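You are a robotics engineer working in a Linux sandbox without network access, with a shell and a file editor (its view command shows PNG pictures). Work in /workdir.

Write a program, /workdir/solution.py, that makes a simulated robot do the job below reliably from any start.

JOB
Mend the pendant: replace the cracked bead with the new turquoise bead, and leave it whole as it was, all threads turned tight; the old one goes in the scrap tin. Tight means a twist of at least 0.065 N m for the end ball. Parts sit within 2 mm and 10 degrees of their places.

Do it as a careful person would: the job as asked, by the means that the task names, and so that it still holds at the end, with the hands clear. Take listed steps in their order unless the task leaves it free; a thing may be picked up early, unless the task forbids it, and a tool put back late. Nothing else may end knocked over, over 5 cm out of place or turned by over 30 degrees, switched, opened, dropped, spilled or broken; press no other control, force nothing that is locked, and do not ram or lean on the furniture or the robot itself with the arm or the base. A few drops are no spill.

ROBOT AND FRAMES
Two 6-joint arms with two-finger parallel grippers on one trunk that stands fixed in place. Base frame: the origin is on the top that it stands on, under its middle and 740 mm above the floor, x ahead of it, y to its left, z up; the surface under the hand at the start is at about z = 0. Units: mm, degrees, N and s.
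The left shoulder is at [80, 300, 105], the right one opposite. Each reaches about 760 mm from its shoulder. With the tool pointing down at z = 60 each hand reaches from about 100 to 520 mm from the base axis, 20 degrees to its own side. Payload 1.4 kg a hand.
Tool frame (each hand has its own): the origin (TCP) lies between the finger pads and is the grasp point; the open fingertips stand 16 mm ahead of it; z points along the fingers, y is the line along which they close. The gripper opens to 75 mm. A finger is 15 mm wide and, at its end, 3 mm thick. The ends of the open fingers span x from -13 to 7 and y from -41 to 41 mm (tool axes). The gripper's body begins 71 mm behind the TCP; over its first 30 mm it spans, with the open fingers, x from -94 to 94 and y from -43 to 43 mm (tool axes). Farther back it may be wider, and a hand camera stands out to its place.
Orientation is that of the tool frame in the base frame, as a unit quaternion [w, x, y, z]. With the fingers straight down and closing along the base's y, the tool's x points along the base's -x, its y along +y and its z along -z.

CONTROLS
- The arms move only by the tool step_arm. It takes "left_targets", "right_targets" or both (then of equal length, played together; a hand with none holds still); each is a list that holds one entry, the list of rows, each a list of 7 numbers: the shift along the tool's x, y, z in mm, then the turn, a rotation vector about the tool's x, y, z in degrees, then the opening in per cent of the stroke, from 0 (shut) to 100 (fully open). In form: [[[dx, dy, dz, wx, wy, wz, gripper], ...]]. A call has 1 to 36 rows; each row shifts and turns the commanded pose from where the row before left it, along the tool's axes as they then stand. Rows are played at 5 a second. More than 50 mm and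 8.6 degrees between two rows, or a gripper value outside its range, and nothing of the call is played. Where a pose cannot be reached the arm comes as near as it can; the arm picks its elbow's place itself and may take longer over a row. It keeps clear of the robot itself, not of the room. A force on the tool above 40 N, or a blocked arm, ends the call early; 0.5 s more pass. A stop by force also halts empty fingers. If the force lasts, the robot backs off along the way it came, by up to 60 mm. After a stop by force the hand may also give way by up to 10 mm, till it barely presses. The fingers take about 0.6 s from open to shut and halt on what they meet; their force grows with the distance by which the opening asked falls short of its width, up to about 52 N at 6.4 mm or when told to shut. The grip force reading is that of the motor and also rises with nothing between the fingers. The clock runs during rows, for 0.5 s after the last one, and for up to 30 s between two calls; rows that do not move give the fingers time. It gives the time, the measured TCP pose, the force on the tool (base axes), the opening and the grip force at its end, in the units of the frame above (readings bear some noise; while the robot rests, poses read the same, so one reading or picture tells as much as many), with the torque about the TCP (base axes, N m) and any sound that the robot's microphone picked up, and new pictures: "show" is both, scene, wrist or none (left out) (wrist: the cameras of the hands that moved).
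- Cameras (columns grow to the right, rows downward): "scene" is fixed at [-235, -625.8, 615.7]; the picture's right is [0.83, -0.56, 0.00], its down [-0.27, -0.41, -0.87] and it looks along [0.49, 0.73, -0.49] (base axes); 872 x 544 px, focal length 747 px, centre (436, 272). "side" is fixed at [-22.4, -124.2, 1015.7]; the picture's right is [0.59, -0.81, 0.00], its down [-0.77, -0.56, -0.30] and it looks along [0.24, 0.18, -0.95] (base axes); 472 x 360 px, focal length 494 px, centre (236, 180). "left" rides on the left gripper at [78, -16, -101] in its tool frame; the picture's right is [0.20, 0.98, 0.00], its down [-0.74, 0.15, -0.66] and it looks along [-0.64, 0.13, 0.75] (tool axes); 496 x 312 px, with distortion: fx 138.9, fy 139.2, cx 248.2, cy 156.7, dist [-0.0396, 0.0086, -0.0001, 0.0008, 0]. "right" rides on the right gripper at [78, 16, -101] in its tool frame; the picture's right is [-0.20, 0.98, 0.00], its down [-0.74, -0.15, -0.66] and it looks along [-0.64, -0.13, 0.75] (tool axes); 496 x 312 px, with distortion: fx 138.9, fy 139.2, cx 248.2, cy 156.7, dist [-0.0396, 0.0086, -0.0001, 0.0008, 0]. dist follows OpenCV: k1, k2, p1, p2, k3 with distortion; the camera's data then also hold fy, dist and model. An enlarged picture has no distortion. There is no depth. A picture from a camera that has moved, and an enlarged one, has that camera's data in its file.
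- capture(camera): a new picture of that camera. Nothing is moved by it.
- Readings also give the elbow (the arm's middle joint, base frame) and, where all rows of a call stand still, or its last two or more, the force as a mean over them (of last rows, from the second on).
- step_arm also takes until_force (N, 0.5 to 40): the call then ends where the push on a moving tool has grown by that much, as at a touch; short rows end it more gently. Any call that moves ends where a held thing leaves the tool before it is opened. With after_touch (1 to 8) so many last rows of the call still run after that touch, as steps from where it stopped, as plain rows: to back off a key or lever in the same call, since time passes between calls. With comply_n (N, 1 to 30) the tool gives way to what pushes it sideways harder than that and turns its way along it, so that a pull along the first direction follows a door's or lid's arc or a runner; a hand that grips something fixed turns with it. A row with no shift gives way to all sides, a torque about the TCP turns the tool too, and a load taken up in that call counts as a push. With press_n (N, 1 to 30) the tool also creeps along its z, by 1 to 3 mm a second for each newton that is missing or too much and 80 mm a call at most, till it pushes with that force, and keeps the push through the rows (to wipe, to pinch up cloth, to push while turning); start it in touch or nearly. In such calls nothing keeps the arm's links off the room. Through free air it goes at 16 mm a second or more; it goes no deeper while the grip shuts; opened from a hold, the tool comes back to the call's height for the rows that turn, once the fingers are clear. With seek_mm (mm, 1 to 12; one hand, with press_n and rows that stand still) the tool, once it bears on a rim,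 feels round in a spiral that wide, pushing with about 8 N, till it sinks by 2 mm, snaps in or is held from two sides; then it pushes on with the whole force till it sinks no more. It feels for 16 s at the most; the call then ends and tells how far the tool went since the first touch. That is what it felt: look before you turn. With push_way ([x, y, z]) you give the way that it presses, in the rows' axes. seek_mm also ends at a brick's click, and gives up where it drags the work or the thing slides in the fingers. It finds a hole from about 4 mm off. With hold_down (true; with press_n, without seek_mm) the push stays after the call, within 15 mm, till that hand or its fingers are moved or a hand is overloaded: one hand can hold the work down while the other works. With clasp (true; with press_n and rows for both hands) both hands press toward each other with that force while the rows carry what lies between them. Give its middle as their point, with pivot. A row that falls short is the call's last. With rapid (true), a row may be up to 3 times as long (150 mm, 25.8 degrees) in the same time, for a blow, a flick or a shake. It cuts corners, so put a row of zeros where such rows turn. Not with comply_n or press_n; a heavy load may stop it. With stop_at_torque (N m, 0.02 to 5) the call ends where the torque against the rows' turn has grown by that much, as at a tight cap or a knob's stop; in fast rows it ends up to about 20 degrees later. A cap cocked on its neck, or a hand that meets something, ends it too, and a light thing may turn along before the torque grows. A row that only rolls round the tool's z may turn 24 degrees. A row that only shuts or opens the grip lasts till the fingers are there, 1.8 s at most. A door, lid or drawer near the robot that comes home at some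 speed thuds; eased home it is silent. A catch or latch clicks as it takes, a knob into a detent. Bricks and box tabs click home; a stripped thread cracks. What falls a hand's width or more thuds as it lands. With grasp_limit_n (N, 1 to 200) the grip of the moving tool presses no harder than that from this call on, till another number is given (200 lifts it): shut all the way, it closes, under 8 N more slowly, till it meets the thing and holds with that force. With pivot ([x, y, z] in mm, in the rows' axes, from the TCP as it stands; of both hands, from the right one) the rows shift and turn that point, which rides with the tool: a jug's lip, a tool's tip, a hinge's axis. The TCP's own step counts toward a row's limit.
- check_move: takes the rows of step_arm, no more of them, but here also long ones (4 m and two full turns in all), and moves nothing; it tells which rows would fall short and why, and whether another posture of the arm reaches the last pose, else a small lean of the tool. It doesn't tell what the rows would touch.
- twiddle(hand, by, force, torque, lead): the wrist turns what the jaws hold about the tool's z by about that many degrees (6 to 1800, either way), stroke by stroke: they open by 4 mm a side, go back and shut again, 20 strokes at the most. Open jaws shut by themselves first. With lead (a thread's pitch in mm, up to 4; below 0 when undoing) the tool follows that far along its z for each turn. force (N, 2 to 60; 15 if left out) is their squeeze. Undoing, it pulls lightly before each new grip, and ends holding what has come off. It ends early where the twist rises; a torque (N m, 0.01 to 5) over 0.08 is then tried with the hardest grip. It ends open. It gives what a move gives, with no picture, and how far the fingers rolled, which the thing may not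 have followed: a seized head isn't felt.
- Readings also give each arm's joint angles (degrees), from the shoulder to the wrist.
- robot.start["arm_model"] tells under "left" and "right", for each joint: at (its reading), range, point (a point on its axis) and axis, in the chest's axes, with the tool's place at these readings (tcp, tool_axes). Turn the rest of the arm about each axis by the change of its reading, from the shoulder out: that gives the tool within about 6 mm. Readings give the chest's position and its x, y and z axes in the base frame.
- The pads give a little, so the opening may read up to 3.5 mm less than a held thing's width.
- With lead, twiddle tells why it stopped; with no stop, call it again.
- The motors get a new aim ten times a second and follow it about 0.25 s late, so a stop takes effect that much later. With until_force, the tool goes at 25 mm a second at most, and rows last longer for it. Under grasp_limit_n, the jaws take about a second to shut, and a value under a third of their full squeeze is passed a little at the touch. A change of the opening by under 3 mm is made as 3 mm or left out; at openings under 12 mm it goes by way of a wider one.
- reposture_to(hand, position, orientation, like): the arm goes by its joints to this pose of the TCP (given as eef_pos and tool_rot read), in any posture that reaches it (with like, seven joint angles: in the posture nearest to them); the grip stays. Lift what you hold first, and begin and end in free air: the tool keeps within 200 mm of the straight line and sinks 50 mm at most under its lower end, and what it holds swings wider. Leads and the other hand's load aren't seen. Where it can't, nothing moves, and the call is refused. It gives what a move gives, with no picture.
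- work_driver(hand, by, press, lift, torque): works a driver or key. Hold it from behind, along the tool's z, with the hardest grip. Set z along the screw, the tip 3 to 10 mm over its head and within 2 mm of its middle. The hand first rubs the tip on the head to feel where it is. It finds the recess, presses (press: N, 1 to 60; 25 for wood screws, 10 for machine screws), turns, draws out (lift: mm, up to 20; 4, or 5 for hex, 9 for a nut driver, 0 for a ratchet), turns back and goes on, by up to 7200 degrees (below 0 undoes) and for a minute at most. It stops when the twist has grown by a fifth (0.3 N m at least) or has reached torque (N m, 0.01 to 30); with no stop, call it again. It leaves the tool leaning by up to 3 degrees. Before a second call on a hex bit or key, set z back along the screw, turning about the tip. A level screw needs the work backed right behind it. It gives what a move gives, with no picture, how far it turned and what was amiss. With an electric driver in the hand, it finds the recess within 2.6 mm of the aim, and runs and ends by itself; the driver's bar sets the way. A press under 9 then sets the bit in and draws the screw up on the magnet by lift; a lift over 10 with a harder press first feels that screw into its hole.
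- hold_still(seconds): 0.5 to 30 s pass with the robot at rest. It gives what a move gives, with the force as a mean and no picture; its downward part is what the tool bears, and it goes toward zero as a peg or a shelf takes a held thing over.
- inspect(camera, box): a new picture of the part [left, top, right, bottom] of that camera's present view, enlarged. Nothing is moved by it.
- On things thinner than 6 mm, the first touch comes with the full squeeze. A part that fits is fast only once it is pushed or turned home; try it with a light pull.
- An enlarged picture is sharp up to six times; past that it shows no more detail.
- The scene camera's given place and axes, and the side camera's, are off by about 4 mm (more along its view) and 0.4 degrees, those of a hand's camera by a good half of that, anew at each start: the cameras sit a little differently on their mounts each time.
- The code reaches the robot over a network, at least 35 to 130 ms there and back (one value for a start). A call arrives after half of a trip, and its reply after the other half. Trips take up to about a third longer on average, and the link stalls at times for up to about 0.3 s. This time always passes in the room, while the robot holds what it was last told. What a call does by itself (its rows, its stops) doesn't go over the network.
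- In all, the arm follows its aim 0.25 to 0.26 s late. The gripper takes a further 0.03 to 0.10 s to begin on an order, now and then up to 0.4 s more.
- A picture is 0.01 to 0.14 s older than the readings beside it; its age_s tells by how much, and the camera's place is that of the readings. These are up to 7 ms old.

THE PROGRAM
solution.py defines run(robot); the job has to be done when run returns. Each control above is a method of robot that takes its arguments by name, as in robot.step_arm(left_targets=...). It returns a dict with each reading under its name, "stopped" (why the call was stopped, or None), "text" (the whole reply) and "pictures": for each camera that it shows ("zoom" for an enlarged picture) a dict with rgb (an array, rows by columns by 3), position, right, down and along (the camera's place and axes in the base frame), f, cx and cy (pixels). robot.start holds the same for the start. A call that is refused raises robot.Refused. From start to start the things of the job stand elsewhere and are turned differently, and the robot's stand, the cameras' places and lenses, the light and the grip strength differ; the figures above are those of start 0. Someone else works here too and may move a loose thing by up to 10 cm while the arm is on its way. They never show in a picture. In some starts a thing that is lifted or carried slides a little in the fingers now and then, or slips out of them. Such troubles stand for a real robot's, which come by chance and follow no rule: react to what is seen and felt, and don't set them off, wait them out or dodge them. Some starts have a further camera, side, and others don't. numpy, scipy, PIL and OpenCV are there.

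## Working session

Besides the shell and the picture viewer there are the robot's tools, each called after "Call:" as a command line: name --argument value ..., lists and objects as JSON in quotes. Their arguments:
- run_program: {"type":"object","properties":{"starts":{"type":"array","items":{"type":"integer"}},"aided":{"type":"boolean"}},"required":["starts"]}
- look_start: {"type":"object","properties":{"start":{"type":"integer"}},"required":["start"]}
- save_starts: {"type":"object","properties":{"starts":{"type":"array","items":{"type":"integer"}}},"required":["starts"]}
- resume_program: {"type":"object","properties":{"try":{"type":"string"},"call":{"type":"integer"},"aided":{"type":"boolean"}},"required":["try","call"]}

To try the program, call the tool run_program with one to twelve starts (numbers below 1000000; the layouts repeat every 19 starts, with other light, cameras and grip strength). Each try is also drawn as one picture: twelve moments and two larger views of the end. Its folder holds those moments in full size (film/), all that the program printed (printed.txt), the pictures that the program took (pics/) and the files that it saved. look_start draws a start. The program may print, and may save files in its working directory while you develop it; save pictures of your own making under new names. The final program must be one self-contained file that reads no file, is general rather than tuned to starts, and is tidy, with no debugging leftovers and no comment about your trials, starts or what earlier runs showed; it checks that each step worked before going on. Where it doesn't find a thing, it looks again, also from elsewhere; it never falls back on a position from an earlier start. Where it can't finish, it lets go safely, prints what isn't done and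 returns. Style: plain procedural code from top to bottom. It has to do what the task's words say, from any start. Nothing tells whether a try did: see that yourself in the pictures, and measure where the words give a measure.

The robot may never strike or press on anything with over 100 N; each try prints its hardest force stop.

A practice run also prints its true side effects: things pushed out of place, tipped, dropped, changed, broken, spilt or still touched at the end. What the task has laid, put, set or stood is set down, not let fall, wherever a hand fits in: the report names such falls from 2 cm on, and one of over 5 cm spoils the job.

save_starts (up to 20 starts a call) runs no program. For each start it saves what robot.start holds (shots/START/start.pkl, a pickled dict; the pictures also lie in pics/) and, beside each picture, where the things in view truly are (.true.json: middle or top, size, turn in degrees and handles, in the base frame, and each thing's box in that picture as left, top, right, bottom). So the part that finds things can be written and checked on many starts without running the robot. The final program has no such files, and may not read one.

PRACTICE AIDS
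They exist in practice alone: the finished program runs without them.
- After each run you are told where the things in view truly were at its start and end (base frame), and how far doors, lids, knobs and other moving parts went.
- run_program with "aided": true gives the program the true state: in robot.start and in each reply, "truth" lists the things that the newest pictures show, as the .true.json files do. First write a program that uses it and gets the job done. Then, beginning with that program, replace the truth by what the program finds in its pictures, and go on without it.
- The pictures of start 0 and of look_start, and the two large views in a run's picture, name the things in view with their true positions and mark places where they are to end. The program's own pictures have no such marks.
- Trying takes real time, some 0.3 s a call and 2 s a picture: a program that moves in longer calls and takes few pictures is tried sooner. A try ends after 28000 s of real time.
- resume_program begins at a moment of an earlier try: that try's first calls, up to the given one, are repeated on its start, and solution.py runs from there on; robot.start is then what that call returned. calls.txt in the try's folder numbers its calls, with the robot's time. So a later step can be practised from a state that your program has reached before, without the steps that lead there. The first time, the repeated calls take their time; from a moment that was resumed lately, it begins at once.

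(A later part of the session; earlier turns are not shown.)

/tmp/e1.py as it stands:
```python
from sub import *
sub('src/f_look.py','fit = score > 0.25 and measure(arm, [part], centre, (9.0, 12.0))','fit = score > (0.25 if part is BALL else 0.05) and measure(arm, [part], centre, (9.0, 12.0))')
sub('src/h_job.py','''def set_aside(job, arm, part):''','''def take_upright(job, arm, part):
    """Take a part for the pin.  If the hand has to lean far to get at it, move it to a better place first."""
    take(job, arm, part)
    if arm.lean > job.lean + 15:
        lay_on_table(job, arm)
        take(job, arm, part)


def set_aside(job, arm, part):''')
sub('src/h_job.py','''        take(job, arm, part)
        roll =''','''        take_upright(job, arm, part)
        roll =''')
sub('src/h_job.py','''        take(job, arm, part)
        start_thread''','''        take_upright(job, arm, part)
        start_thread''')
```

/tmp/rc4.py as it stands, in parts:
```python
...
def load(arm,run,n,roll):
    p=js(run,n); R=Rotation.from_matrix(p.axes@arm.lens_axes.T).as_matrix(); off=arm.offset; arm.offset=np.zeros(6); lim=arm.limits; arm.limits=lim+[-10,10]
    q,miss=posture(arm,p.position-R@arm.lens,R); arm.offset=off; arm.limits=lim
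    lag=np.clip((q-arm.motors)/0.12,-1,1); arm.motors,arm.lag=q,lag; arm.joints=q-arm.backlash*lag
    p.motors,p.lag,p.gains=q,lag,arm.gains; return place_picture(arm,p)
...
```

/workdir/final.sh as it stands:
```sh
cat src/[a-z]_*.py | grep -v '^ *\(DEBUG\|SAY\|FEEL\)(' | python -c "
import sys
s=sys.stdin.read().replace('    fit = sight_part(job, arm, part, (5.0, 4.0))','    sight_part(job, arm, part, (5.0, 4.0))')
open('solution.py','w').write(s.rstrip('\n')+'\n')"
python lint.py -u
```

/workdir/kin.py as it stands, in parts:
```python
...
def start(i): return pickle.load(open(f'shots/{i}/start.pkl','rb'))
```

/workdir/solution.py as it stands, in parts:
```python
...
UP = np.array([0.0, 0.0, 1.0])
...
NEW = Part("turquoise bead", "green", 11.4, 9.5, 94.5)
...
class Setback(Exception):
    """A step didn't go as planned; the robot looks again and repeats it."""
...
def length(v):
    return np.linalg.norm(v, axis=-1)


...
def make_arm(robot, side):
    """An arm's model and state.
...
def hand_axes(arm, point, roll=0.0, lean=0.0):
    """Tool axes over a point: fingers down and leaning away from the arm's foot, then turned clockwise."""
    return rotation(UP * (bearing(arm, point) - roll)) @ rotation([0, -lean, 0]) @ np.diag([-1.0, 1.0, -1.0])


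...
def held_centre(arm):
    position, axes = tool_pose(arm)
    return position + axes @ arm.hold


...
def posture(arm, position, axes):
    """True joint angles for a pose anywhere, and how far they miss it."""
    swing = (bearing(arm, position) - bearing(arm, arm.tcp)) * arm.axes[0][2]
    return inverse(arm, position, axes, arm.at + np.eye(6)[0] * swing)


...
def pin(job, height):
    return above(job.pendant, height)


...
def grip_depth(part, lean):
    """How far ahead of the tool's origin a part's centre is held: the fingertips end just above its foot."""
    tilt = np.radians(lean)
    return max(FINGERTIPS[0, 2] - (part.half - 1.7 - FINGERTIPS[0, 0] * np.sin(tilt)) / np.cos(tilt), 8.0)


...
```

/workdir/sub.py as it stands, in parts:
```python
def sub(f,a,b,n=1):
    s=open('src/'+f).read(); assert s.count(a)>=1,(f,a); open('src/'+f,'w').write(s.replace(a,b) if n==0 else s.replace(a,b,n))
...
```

```bash
cd /workdir; head -30 runs/040_start1/printed.txt | cut -c1-200; grep -n -E '^## ' runs/040_start1/moves.txt | grep -v -E 'check_move|search|settled' | sed -n 20,90p | cut -c1-170
```

```text
hold turquoise bead None [-1.57  0.   14.58] was [-1.34 -0.4  10.61] size 15.82 y 14.58 22.0
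drift turquoise bead 6.08 8.93
drift turquoise bead 5.79 5.49
drift turquoise bead -1.11 3.75
pin turquoise bead [1.4, 0, 0] [-2.81 -1.35  0.77]
drift turquoise bead 8.1 6.96
pin turquoise bead [-1.4, 0, 0] [-2.04 -0.59 11.78]
drift turquoise bead -0.98 4.86
pin turquoise bead [0, 1.2, 0] [-3.91  0.98  1.76]
drift turquoise bead -0.01 4.55
pin turquoise bead [0, -1.2, 0] [-3.85 -2.33  2.94]
pin turquoise bead [2.8, 0, 0] [ 0.47 -0.53 -1.55]
drift turquoise bead -0.83 2.67
pin turquoise bead [-2.8, 0, 0] [-4.11 -0.41  2.1 ]
Setback: the turquoise bead doesn't go onto the pin
685.1 21.5 [259.71 103.52 150.8 ] turqu(262, 100, 141)y67t71
hold turquoise bead None [-2.41  0.32 13.99] was [-3.54  0.53 16.07] size 13.99 y 11.76 21.5
pin turquoise bead [0, 0, 0] [-0.19 -0.34 -1.48]
pin turquoise bead [0, 0, 0] [ 0.37  0.18 -0.13]
pin turquoise bead [1.4, 0, 0] [1.69 0.84 0.09]
pin turquoise bead [-1.4, 0, 0] [-1.2  -0.17 -0.43]
pin turquoise bead [0, 1.2, 0] [-0.39  1.5   0.74]
pin turquoise bead [0, -1.2, 0] [-0.95 -0.53 -0.35]
pin turquoise bead [2.8, 0, 0] [0.59 0.13 0.04]
pin turquoise bead [-2.8, 0, 0] [-4.7  -0.06  0.46]
Setback: the turquoise bead doesn't go onto the pin
874.0 21.8 [265.52  97.04 145.02] turqu(263, 99, 139)y72t92
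pin turquoise bead [0, 0, 0] [-1.25 -0.13 -1.41]
pin turquoise bead [0, 0, 0] [ 0.6  -0.72 -0.27]
pin turquoise bead [1.4, 0, 0] [ 0.8  -0.75  0.05]
523:## hold fit True
524:## hold cracked bead 94.5 [ 0.04 -0.23  8.86] was [-0.29 -0.    8.87] size 10.44 y 10.44 21.2
534:## tin [209.  -92.   -7.5] 0.79
539:## tin again [0.   2.   3.75] 0.77
541:## hold fit True
542:## hold cracked bead None [0.02 0.1  8.86] was [ 0.04 -0.23  8.86] size 10.98 y 8.16 21.0
580:## down cracked bead [-0.08  0.99  1.74]
587:## tin again [-5.   3.  -7.5] 0.8
591:## tray [224.5  238.75  88.75] 0.67
594:## part turquoise bead [220.75 184.38   0.  ] 0.79 [222.32 185.42   9.78]
638:## floor 7.55 6.0
652:## take turquoise bead 52.5 37.5 2.24 [218.66 192.34  17.05]
656:## hold fit True
657:## hold turquoise bead None [-1.34 -0.4  10.61] was [ 0.78 -0.   10.61] size 4.77 y 13.47 22.0
665:## hold fit True
666:## hold turquoise bead None [-1.57  0.   14.58] was [-1.34 -0.4  10.61] size 15.82 y 14.58 22.0
731:## drift turquoise bead 6.08 8.93
732:## pin turquoise bead [0, 0, 0] [-3.65  0.12 10.46]
787:## drift turquoise bead 5.79 5.49
788:## pin turquoise bead [0, 0, 0] [-1.42  0.06  8.39]
848:## drift turquoise bead -1.11 3.75
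849:## pin turquoise bead [1.4, 0, 0] [-2.81 -1.35  0.77]
851:## hold fit True
852:## hold turquoise bead 134.5 [-5.5   0.92 18.92] was [-1.57  0.   14.58] size 13.52 y 12.38 21.5
942:## drift turquoise bead 8.1 6.96
943:## pin turquoise bead [-1.4, 0, 0] [-2.04 -0.59 11.78]
1015:## drift turquoise bead -0.98 4.86
1016:## pin turquoise bead [0, 1.2, 0] [-3.91  0.98  1.76]
1018:## hold fit True
1019:## hold turquoise bead 134.5 [-5.31  0.86 18.59] was [-1.57  0.   14.58] size 13.62 y 12.47 21.5
1091:## drift turquoise bead -0.01 4.55
1092:## pin turquoise bead [0, -1.2, 0] [-3.85 -2.33  2.94]
1094:## hold fit True
1095:## hold turquoise bead 134.5 [-3.54  0.53 16.07] was [-1.57  0.   14.58] size 13.51 y 12.26 21.5
1145:## drift turquoise bead -0.94 1.04
1146:## pin turquoise bead [2.8, 0, 0] [ 0.47 -0.53 -1.55]
1148:## hold fit True
1149:## hold turquoise bead 134.5 [-5.76  0.97 18.89] was [-3.54  0.53 16.07] size 14.6 y 11.97 21.5
1192:## drift turquoise bead -0.83 2.67
1193:## pin turquoise bead [-2.8, 0, 0] [-4.11 -0.41  2.1 ]
1195:## hold fit True
1196:## hold turquoise bead 134.5 [-5.29  0.9  18.38] was [-3.54  0.53 16.07] size 13.37 y 12.01 21.5
1199:## 685.1 21.5 [259.71 103.52 150.8 ] turqu(262, 100, 141)y67t71
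1212:## hold fit True
1213:## hold turquoise bead None [-2.41  0.32 13.99] was [-3.54  0.53 16.07] size 13.99 y 11.76 21.5
1245:## down turquoise bead [ 2.8  -4.26  2.39]
1300:## floor 1.06 2.39
1320:## take turquoise bead 15.0 0.0 4.91 [188.68  58.06  10.56]
1324:## hold fit True
1325:## hold turquoise bead None [-0.04  0.03  5.87] was [-0.77  0.    7.83] size 5.87 y 5.68 21.8
1333:## hold fit True
1334:## hold turquoise bead None [-0.09  0.05  5.87] was [-0.04  0.03  5.87] size 6.07 y 5.54 21.8
1367:## drift turquoise bead -1.48 0.14
1368:## pin turquoise bead [0, 0, 0] [-0.19 -0.34 -1.48]
1370:## hold fit True
1371:## hold turquoise bead 134.5 [-0.93  0.03  7.34] was [-0.09  0.05  5.87] size 8.04 y 7.16 21.8
1407:## drift turquoise bead -0.13 0.23
1408:## pin turquoise bead [0, 0, 0] [ 0.37  0.18 -0.13]
1410:## hold fit True
1411:## hold turquoise bead 134.5 [-0.99  0.13  7.47] was [-0.93  0.03  7.34] size 7.72 y 6.6 21.8
1459:## drift turquoise bead 0.09 0.94
1460:## pin turquoise bead [1.4, 0, 0] [1.69 0.84 0.09]
1462:## hold fit True
1463:## hold turquoise bead 134.5 [-1.1   0.34  7.38] was [-0.99  0.13  7.47] size 6.1 y 5.11 21.8
1519:## drift turquoise bead -0.43 0.28
1520:## pin turquoise bead [-1.4, 0, 0] [-1.2  -0.17 -0.43]
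1522:## hold fit True
1523:## hold turquoise bead 134.5 [-1.24  0.24  7.8 ] was [-1.1   0.34  7.38] size 7.2 y 6.19 21.8
1574:## drift turquoise bead 0.74 0.51
1575:## pin turquoise bead [0, 1.2, 0] [-0.39  1.5   0.74]
1577:## hold fit True
```

```bash
cd /workdir && grep -n -E '^## ' runs/040_start42/moves.txt | grep -v -E 'check_move|search' | sed -n 40,110p | cut -c1-170
```

```text
657:## floor 7.44 6.0
668:## settled 1 [-0.22 -0.3  -2.54] vain [0.32 0.12 0.49]
669:## take turquoise bead -15.0 31.5 20.65 [568.72  41.68  16.94]
672:## hold fit False
679:## hold fit False
701:## settled 8 [-0.39 -0.08 -0.88] vain [-2.89  1.84  6.93]
737:## drift turquoise bead 9.97 4.46
738:## pin turquoise bead [0, 0, 0] [ 1.72 -0.66 10.64]
780:## settled 17 [ 0.59 -0.3   0.07] vain [-5.56  0.87 -5.61]
813:## drift turquoise bead 9.68 3.9
814:## pin turquoise bead [0, 0, 0] [ 1.17  0.21 10.64]
832:## settled 5 [-0.08 -0.18  0.79] vain [ 4.64 -3.39 -2.46]
862:## drift turquoise bead 7.97 4.95
863:## pin turquoise bead [1.4, 0, 0] [ 1.03 -1.17  8.71]
885:## settled 7 [0.4  0.12 1.32] vain [ 2.65 -1.21 -4.51]
909:## drift turquoise bead 6.33 2.7
910:## pin turquoise bead [-1.4, 0, 0] [-0.27  0.71  7.6 ]
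939:## seat turquoise bead [ 7.91 -1.84 -6.93]
945:## on pin? turquoise bead None
946:## 590.1 37.1 [438.02 153.59 134.75] turqu(500, 82, 10)y132t180
956:## on pin? turquoise bead None
960:## on pin? turquoise bead None
966:## on pin? turquoise bead None
970:## tray [582.29  42.34  10.  ] 0.58
973:## part turquoise bead [491.92  79.09   0.  ] 0.76 [500.6   71.3    0.09]
1019:## floor 11.81 0.0
1034:## settled 3 [-0.13 -0.47  0.11] vain [-0.51  2.91  0.59]
1035:## take turquoise bead -105.0 4.0 -2.0 [494.08  64.27  21.31]
1040:## 651.5 37.1 [491.93  64.09  27.39] 
1050:## tray [585.33  39.27  10.  ] 0.64
1053:## part turquoise bead [492.33  80.52   0.  ] 0.77 [493.74  80.79  12.43]
1111:## floor -0.1 0.0
1152:## settled 16 [ 0.33  0.05 -0.86] vain [-2.67 -3.25 14.62]
1153:## take turquoise bead 105.0 4.0 -2.0 [496.96  83.8    9.4 ]
1157:## hold fit True
1158:## hold turquoise bead None [-2.43  0.    8.56] was [-0.19  0.    9.61] size 7.56 y 8.56 21.8
1168:## hold fit True
1169:## hold turquoise bead None [-2.45  0.16  8.56] was [-2.43  0.    8.56] size 10.6 y 7.55 21.8
1205:## settled 15 [ 0.61 -0.26  0.27] vain [ 2.37 -0.62  4.01]
1229:## drift turquoise bead -0.91 2.09
1230:## pin turquoise bead [0, 0, 0] [-1.73  2.36 -0.79]
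1232:## hold fit True
1233:## hold turquoise bead 134.5 [-3.07  0.32  9.52] was [-2.45  0.16  8.56] size 11.2 y 7.48 21.8
1285:## settled 22 [-0.7  -0.16  0.25] vain [ 0.98 -0.53 -2.68]
1315:## drift turquoise bead 7.45 1.57
1316:## pin turquoise bead [0, 0, 0] [-0.41  0.6   7.5 ]
1336:## seat turquoise bead [ 1.49 -0.83 -1.17]
1342:## on pin? turquoise bead (array([0.69, 0.06, 0.  ]), np.True_)
1389:## floor 1.94 0.93
1410:## settled 6 [-0.85  0.29 -0.09] vain [-0.97  2.82  2.72]
1411:## take amber bead 30.0 4.0 16.69 [318.73 152.64   9.94]
1415:## hold fit True
1416:## hold amber bead None [-0.74 -0.05  8.78] was [-0.86  0.    8.78] size 7.35 y 9.1 17.3
1423:## hold fit True
1424:## hold amber bead None [-0.69  0.06  8.78] was [-0.74 -0.05  8.78] size 12.38 y 8.42 17.3
1472:## settled 21 [-0.97  0.52  0.16] vain [-1.74 -2.09  7.4 ]
1496:## drift amber bead 8.49 1.1
1497:## pin amber bead [0, 0, 0] [0.49 0.08 8.48]
1520:## seat amber bead [ 0.62 -0.46  0.04]
1526:## on pin? amber bead (array([ 0.95, -0.93,  0.  ]), np.True_)
1567:## floor 2.52 0.98
1576:## settled 0 [-0.2  -0.21  0.53] vain [-1.72  0.21  1.44]
1577:## take end ball -67.5 4.0 24.48 [346.7  208.03   8.22]
1581:## hold fit True
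1582:## hold end ball None [-0.93  0.   12.39] was [-0.43 -0.   11.58] size 12.82 y 12.39 12.2
1589:## hold fit True
1590:## hold end ball None [-0.97 -0.05 12.39] was [-0.93  0.   12.39] size 12.33 y 12.74 12.2
1624:## settled 14 [ 0.17  0.19 -0.06] vain [-1.69  0.1   1.02]
1651:## drift end ball 2.97 0.16
1652:## pin end ball [0, 0, 0] [ 0.01 -0.42  2.98]
1702:## settled 5 [-0.32 -0.77 -0.39] vain [-0.56  2.03  4.44]
```

```bash
cd /workdir && sed -i "s#'src/#'#" /tmp/e1.py && PYTHONPATH=. python /tmp/e1.py && diff -r src src_039; grep -h '^## seat' runs/03[5-9]_start*/moves.txt runs/040*/moves.txt | python -c "
import sys,numpy as np
V=np.array([[float(x) for x in l[l.index('[')+1:l.index(']')].split()] for l in sys.stdin])
print(len(V)); print(np.sort(np.hypot(V[:,0],V[:,1]))[-12:].round(1)); print(np.sort(V[:,2])[[0,1,2,3,4,5,-6,-5,-4,-3,-2,-1]])"; sed -n 25,60p src/h_job.py
```

```text
diff -r src/f_look.py src_039/f_look.py
228c228
<             fit = score > (0.25 if part is BALL else 0.05) and measure(arm, [part], centre, (9.0, 12.0))
---
>             fit = score > 0.25 and measure(arm, [part], centre, (9.0, 12.0))
diff -r src/h_job.py src_039/h_job.py
8,15d7
< def take_upright(job, arm, part):
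<     """Take a part for the pin.  If the hand has to lean far to get at it, move it to a better place first."""
<     take(job, arm, part)
<     if arm.lean > job.lean + 15:
<         lay_on_table(job, arm)
<         take(job, arm, part)
< 
< 
40c32
<         take_upright(job, arm, part)
---
>         take(job, arm, part)
57c49
<         take_upright(job, arm, part)
---
>         take(job, arm, part)
95
[1.5 1.5 1.6 1.6 1.6 1.6 1.7 1.8 1.9 2.5 2.9 8.1]
[-6.93 -1.63 -1.55 -1.51 -1.17 -1.12  0.6   0.61  0.62  0.81  1.66  1.79]

def scrap(job, arm, part):
    take(job, arm, part)
    for _ in range(3):
        find_tin(job, arm)
        axes = hover_over(job, arm, job.tin, TIN_FLOOR)
        if sight_tin(job, arm):
            put_down(job, arm, job.tin, TIN_FLOOR, axes)
            break
    if arm.held or not sight_tin(job, arm):
        raise Setback("the scrap tin isn't where it was")


def thread_on(job, arm, part):
    if part not in job.stack:
        take_upright(job, arm, part)
        roll = choose_grip(job, arm, pin(job, part.seat), arm.hold[2], open_gap(part), [arm.lean])[0]
        axes = set_on_pin(job, arm, roll, lambda depth: depth > 4)
        line_to(arm, above(held_centre(arm), part.seat + 3) - axes @ arm.hold, axes, 2.5)
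        feel(arm, -10)
        relax(arm)
        SAY('seat', part.name, held_centre(arm) - pin(job, part.seat), quiet=abs(held_centre(arm)[2] - part.seat) < 2.5)
        job.lying[part] = pin(job, part.half)
        job.unsure.add(part)
        open_round(arm, part)
        lift(arm, PIN_TOP + 12 - part.seat, 5.0)
        if not found_on_pin(job, arm, part):
            raise Setback("the %s isn't seen on the pin" % part.name)


def screw_on(job, arm, part):
    if part not in job.stack:
        take_upright(job, arm, part)
        start_thread(job, arm)
    tighten_ball(job, arm)
    if not measure_stack(job, arm, job.stack, (4.0, 4.0)):
```

```bash
cd /workdir && cat > /tmp/e2.py <<'E'
from sub import *
sub('h_job.py','''        job.lying[part] = pin(job, part.half)
''','''        if length(held_centre(arm) - pin(job, part.seat)) > 4.5:
            raise Setback("the %s doesn't come to its seat" % part.name)
        job.lying[part] = pin(job, part.half)
''')
E
PYTHONPATH=. python /tmp/e2.py && sh final.sh && grep -c take_upright solution.py && sh build.sh dbg.py && grep -n "come to its seat" solution.py
```

```text
3
1415:            raise Setback("the %s doesn't come to its seat" % part.name)
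```

Call:
run_program --starts '[1,20,39,58,77,4,23,42,61,6,25,44]' --aided true

```text
start 1: the program ran to its end; ended at 1053 s after 779 calls; force stops 0; side effects: none; picture: runs/041_start1/film.png
truly, at the start (base frame, mm): pendant clamp middle [261.0, 102.0, 63.0], turned -82.0 degrees; onyx bead middle [261.0, 102.0, 66.0], turned -82.0 degrees; spacer bead middle [261.0, 102.0, 79.0], turned -82.0 degrees; turquoise bead middle [216.0, 189.0, 16.0], turned 40.0 degrees; amber bead middle [261.0, 102.0, 112.0], turned -82.0 degrees; end ball middle [261.0, 102.0, 126.0], turned -82.0 degrees; cracked bead middle [261.0, 102.0, 94.0], turned -82.0 degrees; scrap tin top [207.0, -84.0, 4.0], turned -97.0 degrees; bead tray middle [220.0, 240.0, 7.0], turned -90.0 degrees; leaflet middle [425.0, 145.0, 133.0], turned -93.0 degrees; scrap tin middle [207.0, -84.0, 9.0], turned -97.0 degrees
truly, at the end (base frame, mm): pendant clamp middle [260.0, 102.0, 63.0], turned -82.0 degrees; onyx bead middle [260.0, 103.0, 65.0], turned -83.0 degrees; spacer bead middle [260.0, 103.0, 79.0], turned -84.0 degrees; turquoise bead middle [260.0, 103.0, 94.0], turned -79.0 degrees; amber bead middle [260.0, 103.0, 112.0], turned -86.0 degrees; end ball middle [260.0, 102.0, 126.0], turned -125.0 degrees; cracked bead middle [210.0, -84.0, 14.0], turned -136.0 degrees; scrap tin top [207.0, -84.0, 4.0], turned -97.0 degrees; bead tray middle [220.0, 236.0, 7.0], turned -91.0 degrees; leaflet middle [425.0, 145.0, 133.0], turned -93.0 degrees; scrap tin middle [207.0, -84.0, 9.0], turned -97.0 degrees
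pin end ball [0, 0, 0] [ 0.62 -0.32  3.56]
Setback: stopped in row 2 (left hand): the held thing left the tool; the commanded pose is now the measured one
874.6 0.0 [264.01  99.93 147.26] end b(260, 102, 127)y45t0
The pendant is mended; the twist read at the end ball was 0.12 N m.

start 20: the program ran to its end; ended at 1100 s after 781 calls; force stops 0; side effects: none; picture: runs/041_start20/film.png
truly, at the start (base frame, mm): pendant clamp middle [261.0, 102.0, 63.0], turned -82.0 degrees; onyx bead middle [261.0, 102.0, 66.0], turned -82.0 degrees; spacer bead middle [261.0, 102.0, 79.0], turned -82.0 degrees; turquoise bead middle [216.0, 189.0, 16.0], turned 40.0 degrees; amber bead middle [261.0, 102.0, 112.0], turned -82.0 degrees; end ball middle [261.0, 102.0, 126.0], turned -82.0 degrees; cracked bead middle [261.0, 102.0, 94.0], turned -82.0 degrees; scrap tin top [207.0, -84.0, 4.0], turned -97.0 degrees; bead tray middle [220.0, 240.0, 7.0], turned -90.0 degrees; leaflet middle [425.0, 145.0, 133.0], turned -93.0 degrees; scrap tin middle [207.0, -84.0, 9.0], turned -97.0 degrees
truly, at the end (base frame, mm): pendant clamp middle [261.0, 102.0, 63.0], turned -82.0 degrees; onyx bead middle [261.0, 102.0, 65.0], turned -83.0 degrees; spacer bead middle [261.0, 102.0, 79.0], turned -84.0 degrees; turquoise bead middle [261.0, 102.0, 94.0], turned -79.0 degrees; amber bead middle [261.0, 102.0, 112.0], turned -78.0 degrees; end ball middle [261.0, 102.0, 126.0], turned -126.0 degrees; cracked bead middle [206.0, -83.0, 14.0], turned -134.0 degrees; scrap tin top [207.0, -84.0, 4.0], turned -97.0 degrees; bead tray middle [220.0, 236.0, 7.0], turned -91.0 degrees; leaflet middle [425.0, 145.0, 133.0], turned -93.0 degrees; scrap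 tin middle [207.0, -84.0, 9.0], turned -97.0 degrees
pin end ball [0, 0, 0] [0.63 0.46 3.01]
The pendant is mended; the twist read at the end ball was 0.14 N m.

start 39: the program ran to its end; ended at 1112 s after 844 calls; force stops 0; side effects: none; picture: runs/041_start39/film.png
truly, at the start (base frame, mm): pendant clamp middle [261.0, 102.0, 63.0], turned -82.0 degrees; onyx bead middle [261.0, 102.0, 66.0], turned -82.0 degrees; spacer bead middle [261.0, 102.0, 79.0], turned -82.0 degrees; turquoise bead middle [216.0, 189.0, 16.0], turned 40.0 degrees; amber bead middle [261.0, 102.0, 112.0], turned -82.0 degrees; end ball middle [261.0, 102.0, 126.0], turned -82.0 degrees; cracked bead middle [261.0, 102.0, 94.0], turned -82.0 degrees; scrap tin top [207.0, -84.0, 4.0], turned -97.0 degrees; bead tray middle [220.0, 240.0, 7.0], turned -90.0 degrees; leaflet middle [425.0, 145.0, 133.0], turned -93.0 degrees; scrap tin middle [207.0, -84.0, 9.0], turned -97.0 degrees
truly, at the end (base frame, mm): pendant clamp middle [261.0, 102.0, 63.0], turned -83.0 degrees; onyx bead middle [261.0, 103.0, 65.0], turned -84.0 degrees; spacer bead middle [261.0, 102.0, 79.0], turned -85.0 degrees; turquoise bead middle [261.0, 102.0, 94.0], turned -85.0 degrees; amber bead middle [261.0, 102.0, 112.0], turned -86.0 degrees; end ball middle [261.0, 102.0, 126.0], turned -132.0 degrees; cracked bead middle [211.0, -82.0, 14.0], turned -136.0 degrees; scrap tin top [207.0, -84.0, 4.0], turned -97.0 degrees; bead tray middle [221.0, 236.0, 7.0], turned -90.0 degrees; leaflet middle [425.0, 145.0, 133.0], turned -93.0 degrees; scrap tin middle [207.0, -84.0, 9.0], turned -97.0 degrees
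hold amber bead None [1.14 0.   9.49] was [ 0.86 -0.09  7.42] size 10.54 y 9.49 17.4
pin end ball [0, 0, 0] [0.43 0.03 2.94]
The pendant is mended; the twist read at the end ball was 0.12 N m.

start 58: the program ran to its end; ended at 1119 s after 863 calls; force stops 0; side effects: none; picture: runs/041_start58/film.png
truly, at the start (base frame, mm): pendant clamp middle [261.0, 102.0, 63.0], turned -82.0 degrees; onyx bead middle [261.0, 102.0, 66.0], turned -82.0 degrees; spacer bead middle [261.0, 102.0, 79.0], turned -82.0 degrees; turquoise bead middle [216.0, 189.0, 16.0], turned 40.0 degrees; amber bead middle [261.0, 102.0, 112.0], turned -82.0 degrees; end ball middle [261.0, 102.0, 126.0], turned -82.0 degrees; cracked bead middle [261.0, 102.0, 94.0], turned -82.0 degrees; scrap tin top [207.0, -84.0, 4.0], turned -97.0 degrees; bead tray middle [220.0, 240.0, 7.0], turned -90.0 degrees; leaflet middle [425.0, 145.0, 133.0], turned -93.0 degrees; scrap tin middle [207.0, -84.0, 9.0], turned -97.0 degrees
truly, at the end (base frame, mm): pendant clamp middle [260.0, 102.0, 63.0], turned -83.0 degrees; onyx bead middle [261.0, 102.0, 65.0], turned -83.0 degrees; spacer bead middle [261.0, 102.0, 79.0], turned -84.0 degrees; turquoise bead middle [260.0, 102.0, 94.0], turned 98.0 degrees; amber bead middle [260.0, 102.0, 112.0], turned -78.0 degrees; end ball middle [260.0, 102.0, 126.0], turned -130.0 degrees; cracked bead middle [208.0, -84.0, 14.0], turned -128.0 degrees; scrap tin top [207.0, -84.0, 4.0], turned -97.0 degrees; bead tray middle [220.0, 240.0, 7.0], turned -90.0 degrees; leaflet middle [425.0, 145.0, 133.0], turned -93.0 degrees; scrap tin middle [207.0, -84.0, 9.0], turned -97.0 degrees
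pin end ball [0, 0, 0] [ 0.32 -0.26  3.32]
The pendant is mended; the twist read at the end ball was 0.12 N m.

start 77: the program ran to its end; ended at 1041 s after 768 calls; force stops 0; side effects: none; picture: runs/041_start77/film.png
truly, at the start (base frame, mm): pendant clamp middle [261.0, 102.0, 63.0], turned -82.0 degrees; onyx bead middle [261.0, 102.0, 66.0], turned -82.0 degrees; spacer bead middle [261.0, 102.0, 79.0], turned -82.0 degrees; turquoise bead middle [216.0, 189.0, 16.0], turned 40.0 degrees; amber bead middle [261.0, 102.0, 112.0], turned -82.0 degrees; end ball middle [261.0, 102.0, 126.0], turned -82.0 degrees; cracked bead middle [261.0, 102.0, 94.0], turned -82.0 degrees; scrap tin top [207.0, -84.0, 4.0], turned -97.0 degrees; bead tray middle [220.0, 240.0, 7.0], turned -90.0 degrees; leaflet middle [425.0, 145.0, 133.0], turned -93.0 degrees; scrap tin middle [207.0, -84.0, 9.0], turned -97.0 degrees
truly, at the end (base frame, mm): pendant clamp middle [261.0, 102.0, 63.0], turned -83.0 degrees; onyx bead middle [261.0, 102.0, 65.0], turned -84.0 degrees; spacer bead middle [261.0, 102.0, 79.0], turned -85.0 degrees; turquoise bead middle [261.0, 102.0, 94.0], turned -82.0 degrees; amber bead middle [261.0, 102.0, 112.0], turned -83.0 degrees; end ball middle [261.0, 102.0, 126.0], turned -131.0 degrees; cracked bead middle [206.0, -83.0, 14.0], turned -128.0 degrees; scrap tin top [207.0, -84.0, 4.0], turned -97.0 degrees; bead tray middle [221.0, 237.0, 7.0], turned -90.0 degrees; leaflet middle [425.0, 145.0, 133.0], turned -93.0 degrees; scrap tin middle [207.0, -84.0, 9.0], turned -97.0 degrees
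pin end ball [0, 0, 0] [ 0.16 -0.55  3.34]
The pendant is mended; the twist read at the end ball was 0.13 N m.

start 4: the program ran to its end; ended at 1187 s after 892 calls; force stops 0; side effects: none; picture: runs/041_start4/film.png
truly, at the start (base frame, mm): pendant clamp middle [435.0, 160.0, 63.0], turned 141.0 degrees; onyx bead middle [435.0, 160.0, 66.0], turned 141.0 degrees; spacer bead middle [435.0, 160.0, 79.0], turned 141.0 degrees; turquoise bead middle [582.0, 50.0, 16.0], turned -84.0 degrees; amber bead middle [435.0, 160.0, 112.0], turned 141.0 degrees; end ball middle [435.0, 160.0, 126.0], turned 141.0 degrees; cracked bead middle [435.0, 160.0, 94.0], turned 141.0 degrees; scrap tin top [292.0, 59.0, 4.0], turned 152.0 degrees; leaflet middle [345.0, -162.0, 133.0], turned -177.0 degrees; scrap tin middle [292.0, 59.0, 9.0], turned 152.0 degrees; bead tray middle [587.0, 48.0, 7.0], turned -171.0 degrees
truly, at the end (base frame, mm): pendant clamp middle [434.0, 160.0, 63.0], turned 141.0 degrees; onyx bead middle [435.0, 160.0, 65.0], turned 140.0 degrees; spacer bead middle [435.0, 160.0, 79.0], turned 139.0 degrees; turquoise bead middle [435.0, 159.0, 94.0], turned -96.0 degrees; amber bead middle [435.0, 159.0, 112.0], turned 147.0 degrees; end ball middle [434.0, 160.0, 126.0], turned 77.0 degrees; cracked bead middle [294.0, 59.0, 14.0], turned 130.0 degrees; scrap tin top [292.0, 59.0, 4.0], turned 152.0 degrees; leaflet middle [345.0, -162.0, 133.0], turned -177.0 degrees; scrap tin middle [292.0, 59.0, 9.0], turned 152.0 degrees; bead tray middle [587.0, 48.0, 7.0], turned -171.0 degrees
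hold fit False
hold fit False
pin end ball [0, 0, 0] [ 0.29 -0.38  2.55]
settled 8 [-1.08 -0.18 -2.93] vain [0.27 1.88 9.73]
The pendant is mended; the twist read at the end ball was 0.15 N m.

start 23: the program ran to its end; ended at 535 s after 321 calls; force stops 0; side effects: none; picture: runs/041_start23/film.png
truly, at the start (base frame, mm): pendant clamp middle [435.0, 160.0, 63.0], turned 141.0 degrees; onyx bead middle [435.0, 160.0, 66.0], turned 141.0 degrees; spacer bead middle [435.0, 160.0, 79.0], turned 141.0 degrees; turquoise bead middle [582.0, 50.0, 16.0], turned -84.0 degrees; amber bead middle [435.0, 160.0, 112.0], turned 141.0 degrees; end ball middle [435.0, 160.0, 126.0], turned 141.0 degrees; cracked bead middle [435.0, 160.0, 94.0], turned 141.0 degrees; scrap tin top [292.0, 59.0, 4.0], turned 152.0 degrees; leaflet middle [345.0, -162.0, 133.0], turned -177.0 degrees; scrap tin middle [292.0, 59.0, 9.0], turned 152.0 degrees; bead tray middle [587.0, 48.0, 7.0], turned -171.0 degrees
truly, at the end (base frame, mm): pendant clamp middle [434.0, 160.0, 63.0], turned 141.0 degrees; onyx bead middle [434.0, 160.0, 66.0], turned 142.0 degrees; spacer bead middle [434.0, 160.0, 79.0], turned 143.0 degrees; turquoise bead middle [628.0, 30.0, 16.0], turned -89.0 degrees; amber bead middle [324.0, 158.0, 8.0], turned 106.0 degrees; end ball middle [351.0, 214.0, 6.0], turned 109.0 degrees; cracked bead middle [293.0, 60.0, 14.0], turned 139.0 degrees; scrap tin top [292.0, 59.0, 4.0], turned 152.0 degrees; leaflet middle [345.0, -162.0, 133.0], turned -177.0 degrees; scrap tin middle [292.0, 59.0, 9.0], turned 152.0 degrees; bead tray middle [587.0, 48.0, 7.0], turned -171.0 degrees
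settled 0 [-2.4   1.39 -1.2 ] vain [ 0.78 -1.61  0.31]
settled 1 [-0.21 -0.16 -4.16] vain [0.47 0.03 1.67]
Setback: the turquoise bead isn't where it was
470.1 36.6 [576.78  37.4   64.28] turqu(628, 30, 16)y-89t0
Setback: the turquoise bead is out of reach
483.0 36.6 [434.75 108.99 174.14] turqu(628, 30, 16)y-89t0
Setback: the turquoise bead is out of reach
493.5 36.6 [431.84 112.12 182.24] turqu(628, 30, 16)y-89t0
part turquoise bead [631.38   9.26   0.  ] 0.49 [631.17  10.76   5.53]
Setback: the turquoise bead is out of reach
503.8 36.6 [431.5  111.52 184.94] turqu(628, 30, 16)y-89t0
part turquoise bead [632.81   8.87   0.  ] 0.57 [631.61  10.03   6.07]
Setback: the turquoise bead is out of reach
513.9 36.6 [432.15 112.19 184.74] turqu(628, 30, 16)y-89t0
part turquoise bead [629.36   7.52   0.  ] 0.5 [630.32  11.01   6.38]
Setback: the turquoise bead is out of reach
524.7 36.6 [431.96 111.44 185.23] turqu(628, 30, 16)y-89t0
Not done: thread on the turquoise bead
Not done: thread on the amber bead
Not done: screw on the end ball

start 42: the program ran to its end; ended at 1097 s after 836 calls; force stops 0; side effects: none; picture: runs/041_start42/film.png
truly, at the start (base frame, mm): pendant clamp middle [435.0, 160.0, 63.0], turned 141.0 degrees; onyx bead middle [435.0, 160.0, 66.0], turned 141.0 degrees; spacer bead middle [435.0, 160.0, 79.0], turned 141.0 degrees; turquoise bead middle [582.0, 50.0, 16.0], turned -84.0 degrees; amber bead middle [435.0, 160.0, 112.0], turned 141.0 degrees; end ball middle [435.0, 160.0, 126.0], turned 141.0 degrees; cracked bead middle [435.0, 160.0, 94.0], turned 141.0 degrees; scrap tin top [292.0, 59.0, 4.0], turned 152.0 degrees; leaflet middle [345.0, -162.0, 133.0], turned -177.0 degrees; scrap tin middle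 [292.0, 59.0, 9.0], turned 152.0 degrees; bead tray middle [587.0, 48.0, 7.0], turned -171.0 degrees
truly, at the end (base frame, mm): pendant clamp middle [435.0, 160.0, 63.0], turned 141.0 degrees; onyx bead middle [435.0, 159.0, 65.0], turned 140.0 degrees; spacer bead middle [435.0, 159.0, 79.0], turned 139.0 degrees; turquoise bead middle [435.0, 159.0, 94.0], turned -103.0 degrees; amber bead middle [435.0, 159.0, 112.0], turned 137.0 degrees; end ball middle [435.0, 160.0, 126.0], turned 80.0 degrees; cracked bead middle [294.0, 59.0, 14.0], turned 130.0 degrees; scrap tin top [292.0, 59.0, 4.0], turned 152.0 degrees; leaflet middle [345.0, -162.0, 133.0], turned -177.0 degrees; scrap tin middle [292.0, 59.0, 9.0], turned 152.0 degrees; bead tray middle [588.0, 48.0, 7.0], turned -171.0 degrees
hold fit False
pin end ball [0, 0, 0] [ 0.86 -0.17  2.97]
The pendant is mended; the twist read at the end ball was 0.12 N m.

start 61: the program ran to its end; ended at 1165 s after 908 calls; force stops 0; side effects: none; picture: runs/041_start61/film.png
truly, at the start (base frame, mm): pendant clamp middle [435.0, 160.0, 63.0], turned 141.0 degrees; onyx bead middle [435.0, 160.0, 66.0], turned 141.0 degrees; spacer bead middle [435.0, 160.0, 79.0], turned 141.0 degrees; turquoise bead middle [582.0, 50.0, 16.0], turned -84.0 degrees; amber bead middle [435.0, 160.0, 112.0], turned 141.0 degrees; end ball middle [435.0, 160.0, 126.0], turned 141.0 degrees; cracked bead middle [435.0, 160.0, 94.0], turned 141.0 degrees; scrap tin top [292.0, 59.0, 4.0], turned 152.0 degrees; leaflet middle [345.0, -162.0, 133.0], turned -177.0 degrees; scrap tin middle [292.0, 59.0, 9.0], turned 152.0 degrees; bead tray middle [587.0, 48.0, 7.0], turned -171.0 degrees
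truly, at the end (base frame, mm): pendant clamp middle [434.0, 160.0, 63.0], turned 141.0 degrees; onyx bead middle [434.0, 160.0, 65.0], turned 140.0 degrees; spacer bead middle [434.0, 160.0, 79.0], turned 139.0 degrees; turquoise bead middle [434.0, 159.0, 94.0], turned -92.0 degrees; amber bead middle [434.0, 159.0, 112.0], turned 139.0 degrees; end ball middle [434.0, 160.0, 126.0], turned 80.0 degrees; cracked bead middle [293.0, 61.0, 14.0], turned 130.0 degrees; scrap tin top [292.0, 59.0, 4.0], turned 152.0 degrees; leaflet middle [345.0, -162.0, 133.0], turned -177.0 degrees; scrap tin middle [292.0, 59.0, 9.0], turned 152.0 degrees; bead tray middle [587.0, 48.0, 7.0], turned -171.0 degrees
hold turquoise bead None [-3.52  0.   10.6 ] was [-1.55 -0.    7.55] size 11.17 y 10.6 21.8
pin turquoise bead [0, 0, 0] [-0.78 -0.33 -1.18]
drift amber bead 12.48 2.4
pin end ball [0, 0, 0] [ 0.52 -0.28  2.09]
The pendant is mended; the twist read at the end ball was 0.13 N m.

start 6: the program ran to its end; ended at 1193 s after 892 calls; force stops 0; side effects: none; picture: runs/041_start6/film.png
truly, at the start (base frame, mm): pendant clamp middle [129.0, -28.0, 63.0], turned -63.0 degrees; onyx bead middle [129.0, -28.0, 66.0], turned -63.0 degrees; spacer bead middle [129.0, -28.0, 79.0], turned -63.0 degrees; turquoise bead middle [319.0, 138.0, 10.0], turned -6.0 degrees; amber bead middle [129.0, -28.0, 112.0], turned -63.0 degrees; end ball middle [129.0, -28.0, 126.0], turned -63.0 degrees; cracked bead middle [129.0, -28.0, 94.0], turned -63.0 degrees; scrap tin top [223.0, -186.0, 4.0], turned -60.0 degrees; scrap tin middle [223.0, -186.0, 9.0], turned -60.0 degrees; bead tray middle [226.0, 129.0, 7.0], turned -99.0 degrees; leaflet middle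 [460.0, -73.0, 133.0], turned -91.0 degrees
truly, at the end (base frame, mm): pendant clamp middle [129.0, -28.0, 63.0], turned -64.0 degrees; onyx bead middle [129.0, -28.0, 65.0], turned -64.0 degrees; spacer bead middle [129.0, -28.0, 79.0], turned -65.0 degrees; turquoise bead middle [129.0, -28.0, 94.0], turned 37.0 degrees; amber bead middle [129.0, -28.0, 112.0], turned -72.0 degrees; end ball middle [129.0, -28.0, 126.0], turned -88.0 degrees; cracked bead middle [222.0, -189.0, 14.0], turned -112.0 degrees; scrap tin top [222.0, -187.0, 4.0], turned -61.0 degrees; scrap tin middle [222.0, -187.0, 9.0], turned -61.0 degrees; bead tray middle [226.0, 129.0, 7.0], turned -99.0 degrees; leaflet middle [460.0, -73.0, 133.0], turned -91.0 degrees
settled 12 [-0.01  1.02  2.61] vain [-2.9   2.12  7.72]
hold amber bead None [ 0.85  0.   10.95] was [0.86 0.   8.4 ] size 11.87 y 10.95 17.2
pin end ball [0, 0, 0] [ 1.21 -0.53  1.53]
The pendant is mended; the twist read at the end ball was 0.15 N m.

start 25: the program ran to its end; ended at 1089 s after 830 calls; force stops 0; side effects: none; picture: runs/041_start25/film.png
truly, at the start (base frame, mm): pendant clamp middle [129.0, -28.0, 63.0], turned -63.0 degrees; onyx bead middle [129.0, -28.0, 66.0], turned -63.0 degrees; spacer bead middle [129.0, -28.0, 79.0], turned -63.0 degrees; turquoise bead middle [319.0, 138.0, 10.0], turned -6.0 degrees; amber bead middle [129.0, -28.0, 112.0], turned -63.0 degrees; end ball middle [129.0, -28.0, 126.0], turned -63.0 degrees; cracked bead middle [129.0, -28.0, 94.0], turned -63.0 degrees; scrap tin top [223.0, -186.0, 4.0], turned -60.0 degrees; scrap tin middle [223.0, -186.0, 9.0], turned -60.0 degrees; bead tray middle [226.0, 129.0, 7.0], turned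 -99.0 degrees; leaflet middle [460.0, -73.0, 133.0], turned -91.0 degrees
truly, at the end (base frame, mm): pendant clamp middle [129.0, -28.0, 63.0], turned -64.0 degrees; onyx bead middle [129.0, -28.0, 65.0], turned -65.0 degrees; spacer bead middle [129.0, -28.0, 79.0], turned -66.0 degrees; turquoise bead middle [129.0, -28.0, 94.0], turned 33.0 degrees; amber bead middle [129.0, -28.0, 112.0], turned -63.0 degrees; end ball middle [129.0, -28.0, 126.0], turned -105.0 degrees; cracked bead middle [218.0, -189.0, 14.0], turned -105.0 degrees; scrap tin top [223.0, -187.0, 4.0], turned -60.0 degrees; scrap tin middle [223.0, -187.0, 9.0], turned -60.0 degrees; bead tray middle [226.0, 129.0, 7.0], turned -99.0 degrees; leaflet middle [460.0, -73.0, 133.0], turned -91.0 degrees
pin end ball [0, 0, 0] [0.69 0.14 1.64]
The pendant is mended; the twist read at the end ball was 0.13 N m.

start 44: the program ran to its end; ended at 1094 s after 837 calls; force stops 0; side effects: none; picture: runs/041_start44/film.png
truly, at the start (base frame, mm): pendant clamp middle [129.0, -28.0, 63.0], turned -63.0 degrees; onyx bead middle [129.0, -28.0, 66.0], turned -63.0 degrees; spacer bead middle [129.0, -28.0, 79.0], turned -63.0 degrees; turquoise bead middle [319.0, 138.0, 10.0], turned -6.0 degrees; amber bead middle [129.0, -28.0, 112.0], turned -63.0 degrees; end ball middle [129.0, -28.0, 126.0], turned -63.0 degrees; cracked bead middle [129.0, -28.0, 94.0], turned -63.0 degrees; scrap tin top [223.0, -186.0, 4.0], turned -60.0 degrees; scrap tin middle [223.0, -186.0, 9.0], turned -60.0 degrees; bead tray middle [226.0, 129.0, 7.0], turned -99.0 degrees; leaflet middle [460.0, -73.0, 133.0], turned -91.0 degrees
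truly, at the end (base frame, mm): pendant clamp middle [129.0, -28.0, 63.0], turned -64.0 degrees; onyx bead middle [129.0, -28.0, 65.0], turned -65.0 degrees; spacer bead middle [129.0, -28.0, 79.0], turned -66.0 degrees; turquoise bead middle [129.0, -28.0, 94.0], turned 62.0 degrees; amber bead middle [129.0, -28.0, 112.0], turned -61.0 degrees; end ball middle [129.0, -28.0, 126.0], turned -131.0 degrees; cracked bead middle [220.0, -190.0, 14.0], turned -108.0 degrees; scrap tin top [222.0, -187.0, 4.0], turned -60.0 degrees; scrap tin middle [222.0, -187.0, 9.0], turned -60.0 degrees; bead tray middle [226.0, 129.0, 7.0], turned -99.0 degrees; leaflet middle [460.0, -73.0, 133.0], turned -91.0 degrees
Setback: the end ball isn't where it was
642.7 27.6 [227.55 -16.09  48.17] end b(288, -2, 6)y-142t0
part end ball [141.46 -70.85   0.  ] 0.56 None
part end ball [160.21 -63.35   0.  ] 0.55 None
part end ball [174.83 -55.48   0.  ] 0.53 None
part end ball [288.08  -1.48   0.  ] 0.53 [325.08  21.78 -57.41]
pin end ball [0, 0, 0] [ 0.49 -0.81  2.16]
The pendant is mended; the twist read at the end ball was 0.13 N m.
```

```bash
cd /workdir && ls runs | tail -3 && cp -r src src_041 && sh final.sh && cp solution.py solution_041.py && cat > /tmp/reach.py <<'E'
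import sys,pickle; sys.path.insert(0,'/workdir')
from solution_041 import *
st=pickle.load(open('/workdir/shots/4/start.pkl','rb'))
robot=SimpleNamespace(start=st)
arm=make_arm(robot,'left')
print(arm.limits, arm.points[0])
for bend in (42,34,26):
  arm.limits[2,0]=bend
  for r in (540,560,580,600,620,640,660,680,700):
    p=np.array([80+r*0.9,300-r*0.4359,16.])
    ok=[]
    for lean in np.arange(0,75,2.5):
        ax=hand_axes(arm,p,0,lean); pos=p-grip_depth(NEW,lean)*ax[:,2]
        m=[posture(arm,pos+UP*rise,ax) for rise in (35,-4)]
        if max(x[1] for x in m)<0.5: ok.append(lean)
    print(bend,r,ok[:1],ok[-1:],round(grip_depth(NEW,ok[0]),1) if ok else '', posture(arm,p-grip_depth(NEW,ok[0])*hand_axes(arm,p,0,ok[0])[:,2],hand_axes(arm,p,0,ok[0]))[0].round(0) if ok else '')
E
python /tmp/reach.py; grep -n -E '^## ' runs/041_start23/moves.txt | grep -v -E 'search' | tail -30 | cut -c1-190
```

```text
041_start6
041_start61
041_start77
[[-148.  173.]
 [ -88.  118.]
 [  42.  175.]
 [ -88.   88.]
 [   2.  178.]
 [-118.  118.]] [ 60.  300.   64.3]
42 540 [np.float64(27.5)] [np.float64(72.5)] 9.4 [25. 53. 53. 47. 90. -0.]
42 560 [np.float64(32.5)] [np.float64(72.5)] 9.7 [25. 52. 55. 40. 90. -0.]
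42 580 [np.float64(37.5)] [np.float64(72.5)] 10.0 [25. 53. 57. 33. 90. -0.]
42 600 [np.float64(40.0)] [np.float64(72.5)] 10.2 [25. 56. 51. 32. 90. -0.]
42 620 [np.float64(45.0)] [np.float64(72.5)] 10.5 [25. 57. 53. 25. 90. -0.]
42 640 [np.float64(50.0)] [np.float64(72.5)] 10.7 [25. 58. 53. 19. 90. -0.]
42 660 [np.float64(55.0)] [np.float64(72.5)] 10.9 [25. 60. 53. 12. 90. -0.]
42 680 [np.float64(60.0)] [np.float64(72.5)] 11.0 [25. 63. 52.  6. 90. -0.]
42 700 [np.float64(65.0)] [np.float64(72.5)] 11.1 [25. 66. 49. -0. 90. -0.]
34 540 [np.float64(27.5)] [np.float64(72.5)] 9.4 [25. 53. 53. 47. 90. -0.]
34 560 [np.float64(30.0)] [np.float64(72.5)] 9.5 [25. 56. 47. 47. 90. -0.]
34 580 [np.float64(35.0)] [np.float64(72.5)] 9.9 [25. 56. 50. 40. 90. -0.]
34 600 [np.float64(40.0)] [np.float64(72.5)] 10.2 [25. 56. 51. 32. 90. -0.]
34 620 [np.float64(42.5)] [np.float64(72.5)] 10.3 [25. 60. 45. 32. 90. -0.]
34 640 [np.float64(47.5)] [np.float64(72.5)] 10.6 [25. 61. 46. 25. 90. -0.]
34 660 [np.float64(52.5)] [np.float64(72.5)] 10.8 [25. 63. 46. 19. 90. -0.]
34 680 [np.float64(57.5)] [np.float64(72.5)] 11.0 [25. 65. 45. 12. 90. -0.]
34 700 [np.float64(62.5)] [np.float64(72.5)] 11.1 [25. 68. 43.  6. 90. -0.]
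26 540 [np.float64(25.0)] [np.float64(72.5)] 9.2 [25. 57. 45. 54. 90. -0.]
26 560 [np.float64(30.0)] [np.float64(72.5)] 9.5 [25. 56. 47. 47. 90. -0.]
26 580 [np.float64(32.5)] [np.float64(72.5)] 9.7 [25. 60. 41. 47. 90. -0.]
26 600 [np.float64(37.5)] [np.float64(72.5)] 10.0 [25. 60. 43. 40. 90. -0.]
26 620 [np.float64(42.5)] [np.float64(72.5)] 10.3 [25. 60. 45. 32. 90. -0.]
26 640 [np.float64(47.5)] [np.float64(72.5)] 10.6 [25. 61. 46. 25. 90. -0.]
26 660 [np.float64(50.0)] [np.float64(72.5)] 10.7 [25. 66. 38. 26. 90. -0.]
26 680 [np.float64(55.0)] [np.float64(72.5)] 10.9 [25. 68. 37. 20. 90. -0.]
26 700 [np.float64(60.0)] [np.float64(72.5)] 11.0 [25. 71. 34. 14. 90. -0.]
529:## settled 2 [-0.02  0.32 -1.01] vain [-0.26 -0.46  0.27]
530:## take cracked bead 0.0 4.0 26.34 [428.88 152.07  94.5 ]
534:## hold fit True
535:## hold cracked bead 94.5 [-0.9   0.26  7.55] was [-1.31 -0.    7.58] size 8.28 y 6.03 21.7
541:## tin [283.    50.    61.88] 0.83
542:## check_move every row is in reach
546:## tin again [1. 3. 0.] 0.81
548:## hold fit True
549:## hold cracked bead None [-0.91  0.24  7.55] was [-0.9   0.26  7.55] size 8.13 y 6.13 21.7
584:## down cracked bead [-0.92  1.41  1.29]
591:## tin again [-1.   -4.   -1.88] 0.8
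595:## tray [585.75  35.25  11.25] 0.56
598:## part turquoise bead [581.88  34.38   0.  ] 0.79 [586.01  32.46   9.77]
601:## check_move every row is in reach
605:## 470.1 36.6 [576.78  37.4   64.28] turqu(628, 30, 16)y-89t0
615:## tray [579.    39.91  12.5 ] 0.61
618:## part turquoise bead [626.13  15.91   0.  ] 0.77 [632.54  11.51   5.94]
621:## 483.0 36.6 [434.75 108.99 174.14] turqu(628, 30, 16)y-89t0
631:## tray [584.92  31.39   6.25] 0.56
634:## part turquoise bead [632.55  12.02   0.  ] 0.72 [632.13  10.7    7.51]
637:## 493.5 36.6 [431.84 112.12 182.24] turqu(628, 30, 16)y-89t0
647:## tray [581.75  35.13   7.5 ] 0.64
650:## part turquoise bead [631.38   9.26   0.  ] 0.49 [631.17  10.76   5.53]
653:## 503.8 36.6 [431.5  111.52 184.94] turqu(628, 30, 16)y-89t0
663:## tray [579.93  35.     8.75] 0.64
666:## part turquoise bead [632.81   8.87   0.  ] 0.57 [631.61  10.03   6.07]
669:## 513.9 36.6 [432.15 112.19 184.74] turqu(628, 30, 16)y-89t0
679:## tray [579.73  34.02  10.  ] 0.67
682:## part turquoise bead [629.36   7.52   0.  ] 0.5 [630.32  11.01   6.38]
685:## 524.7 36.6 [431.96 111.44 185.23] turqu(628, 30, 16)y-89t0
```

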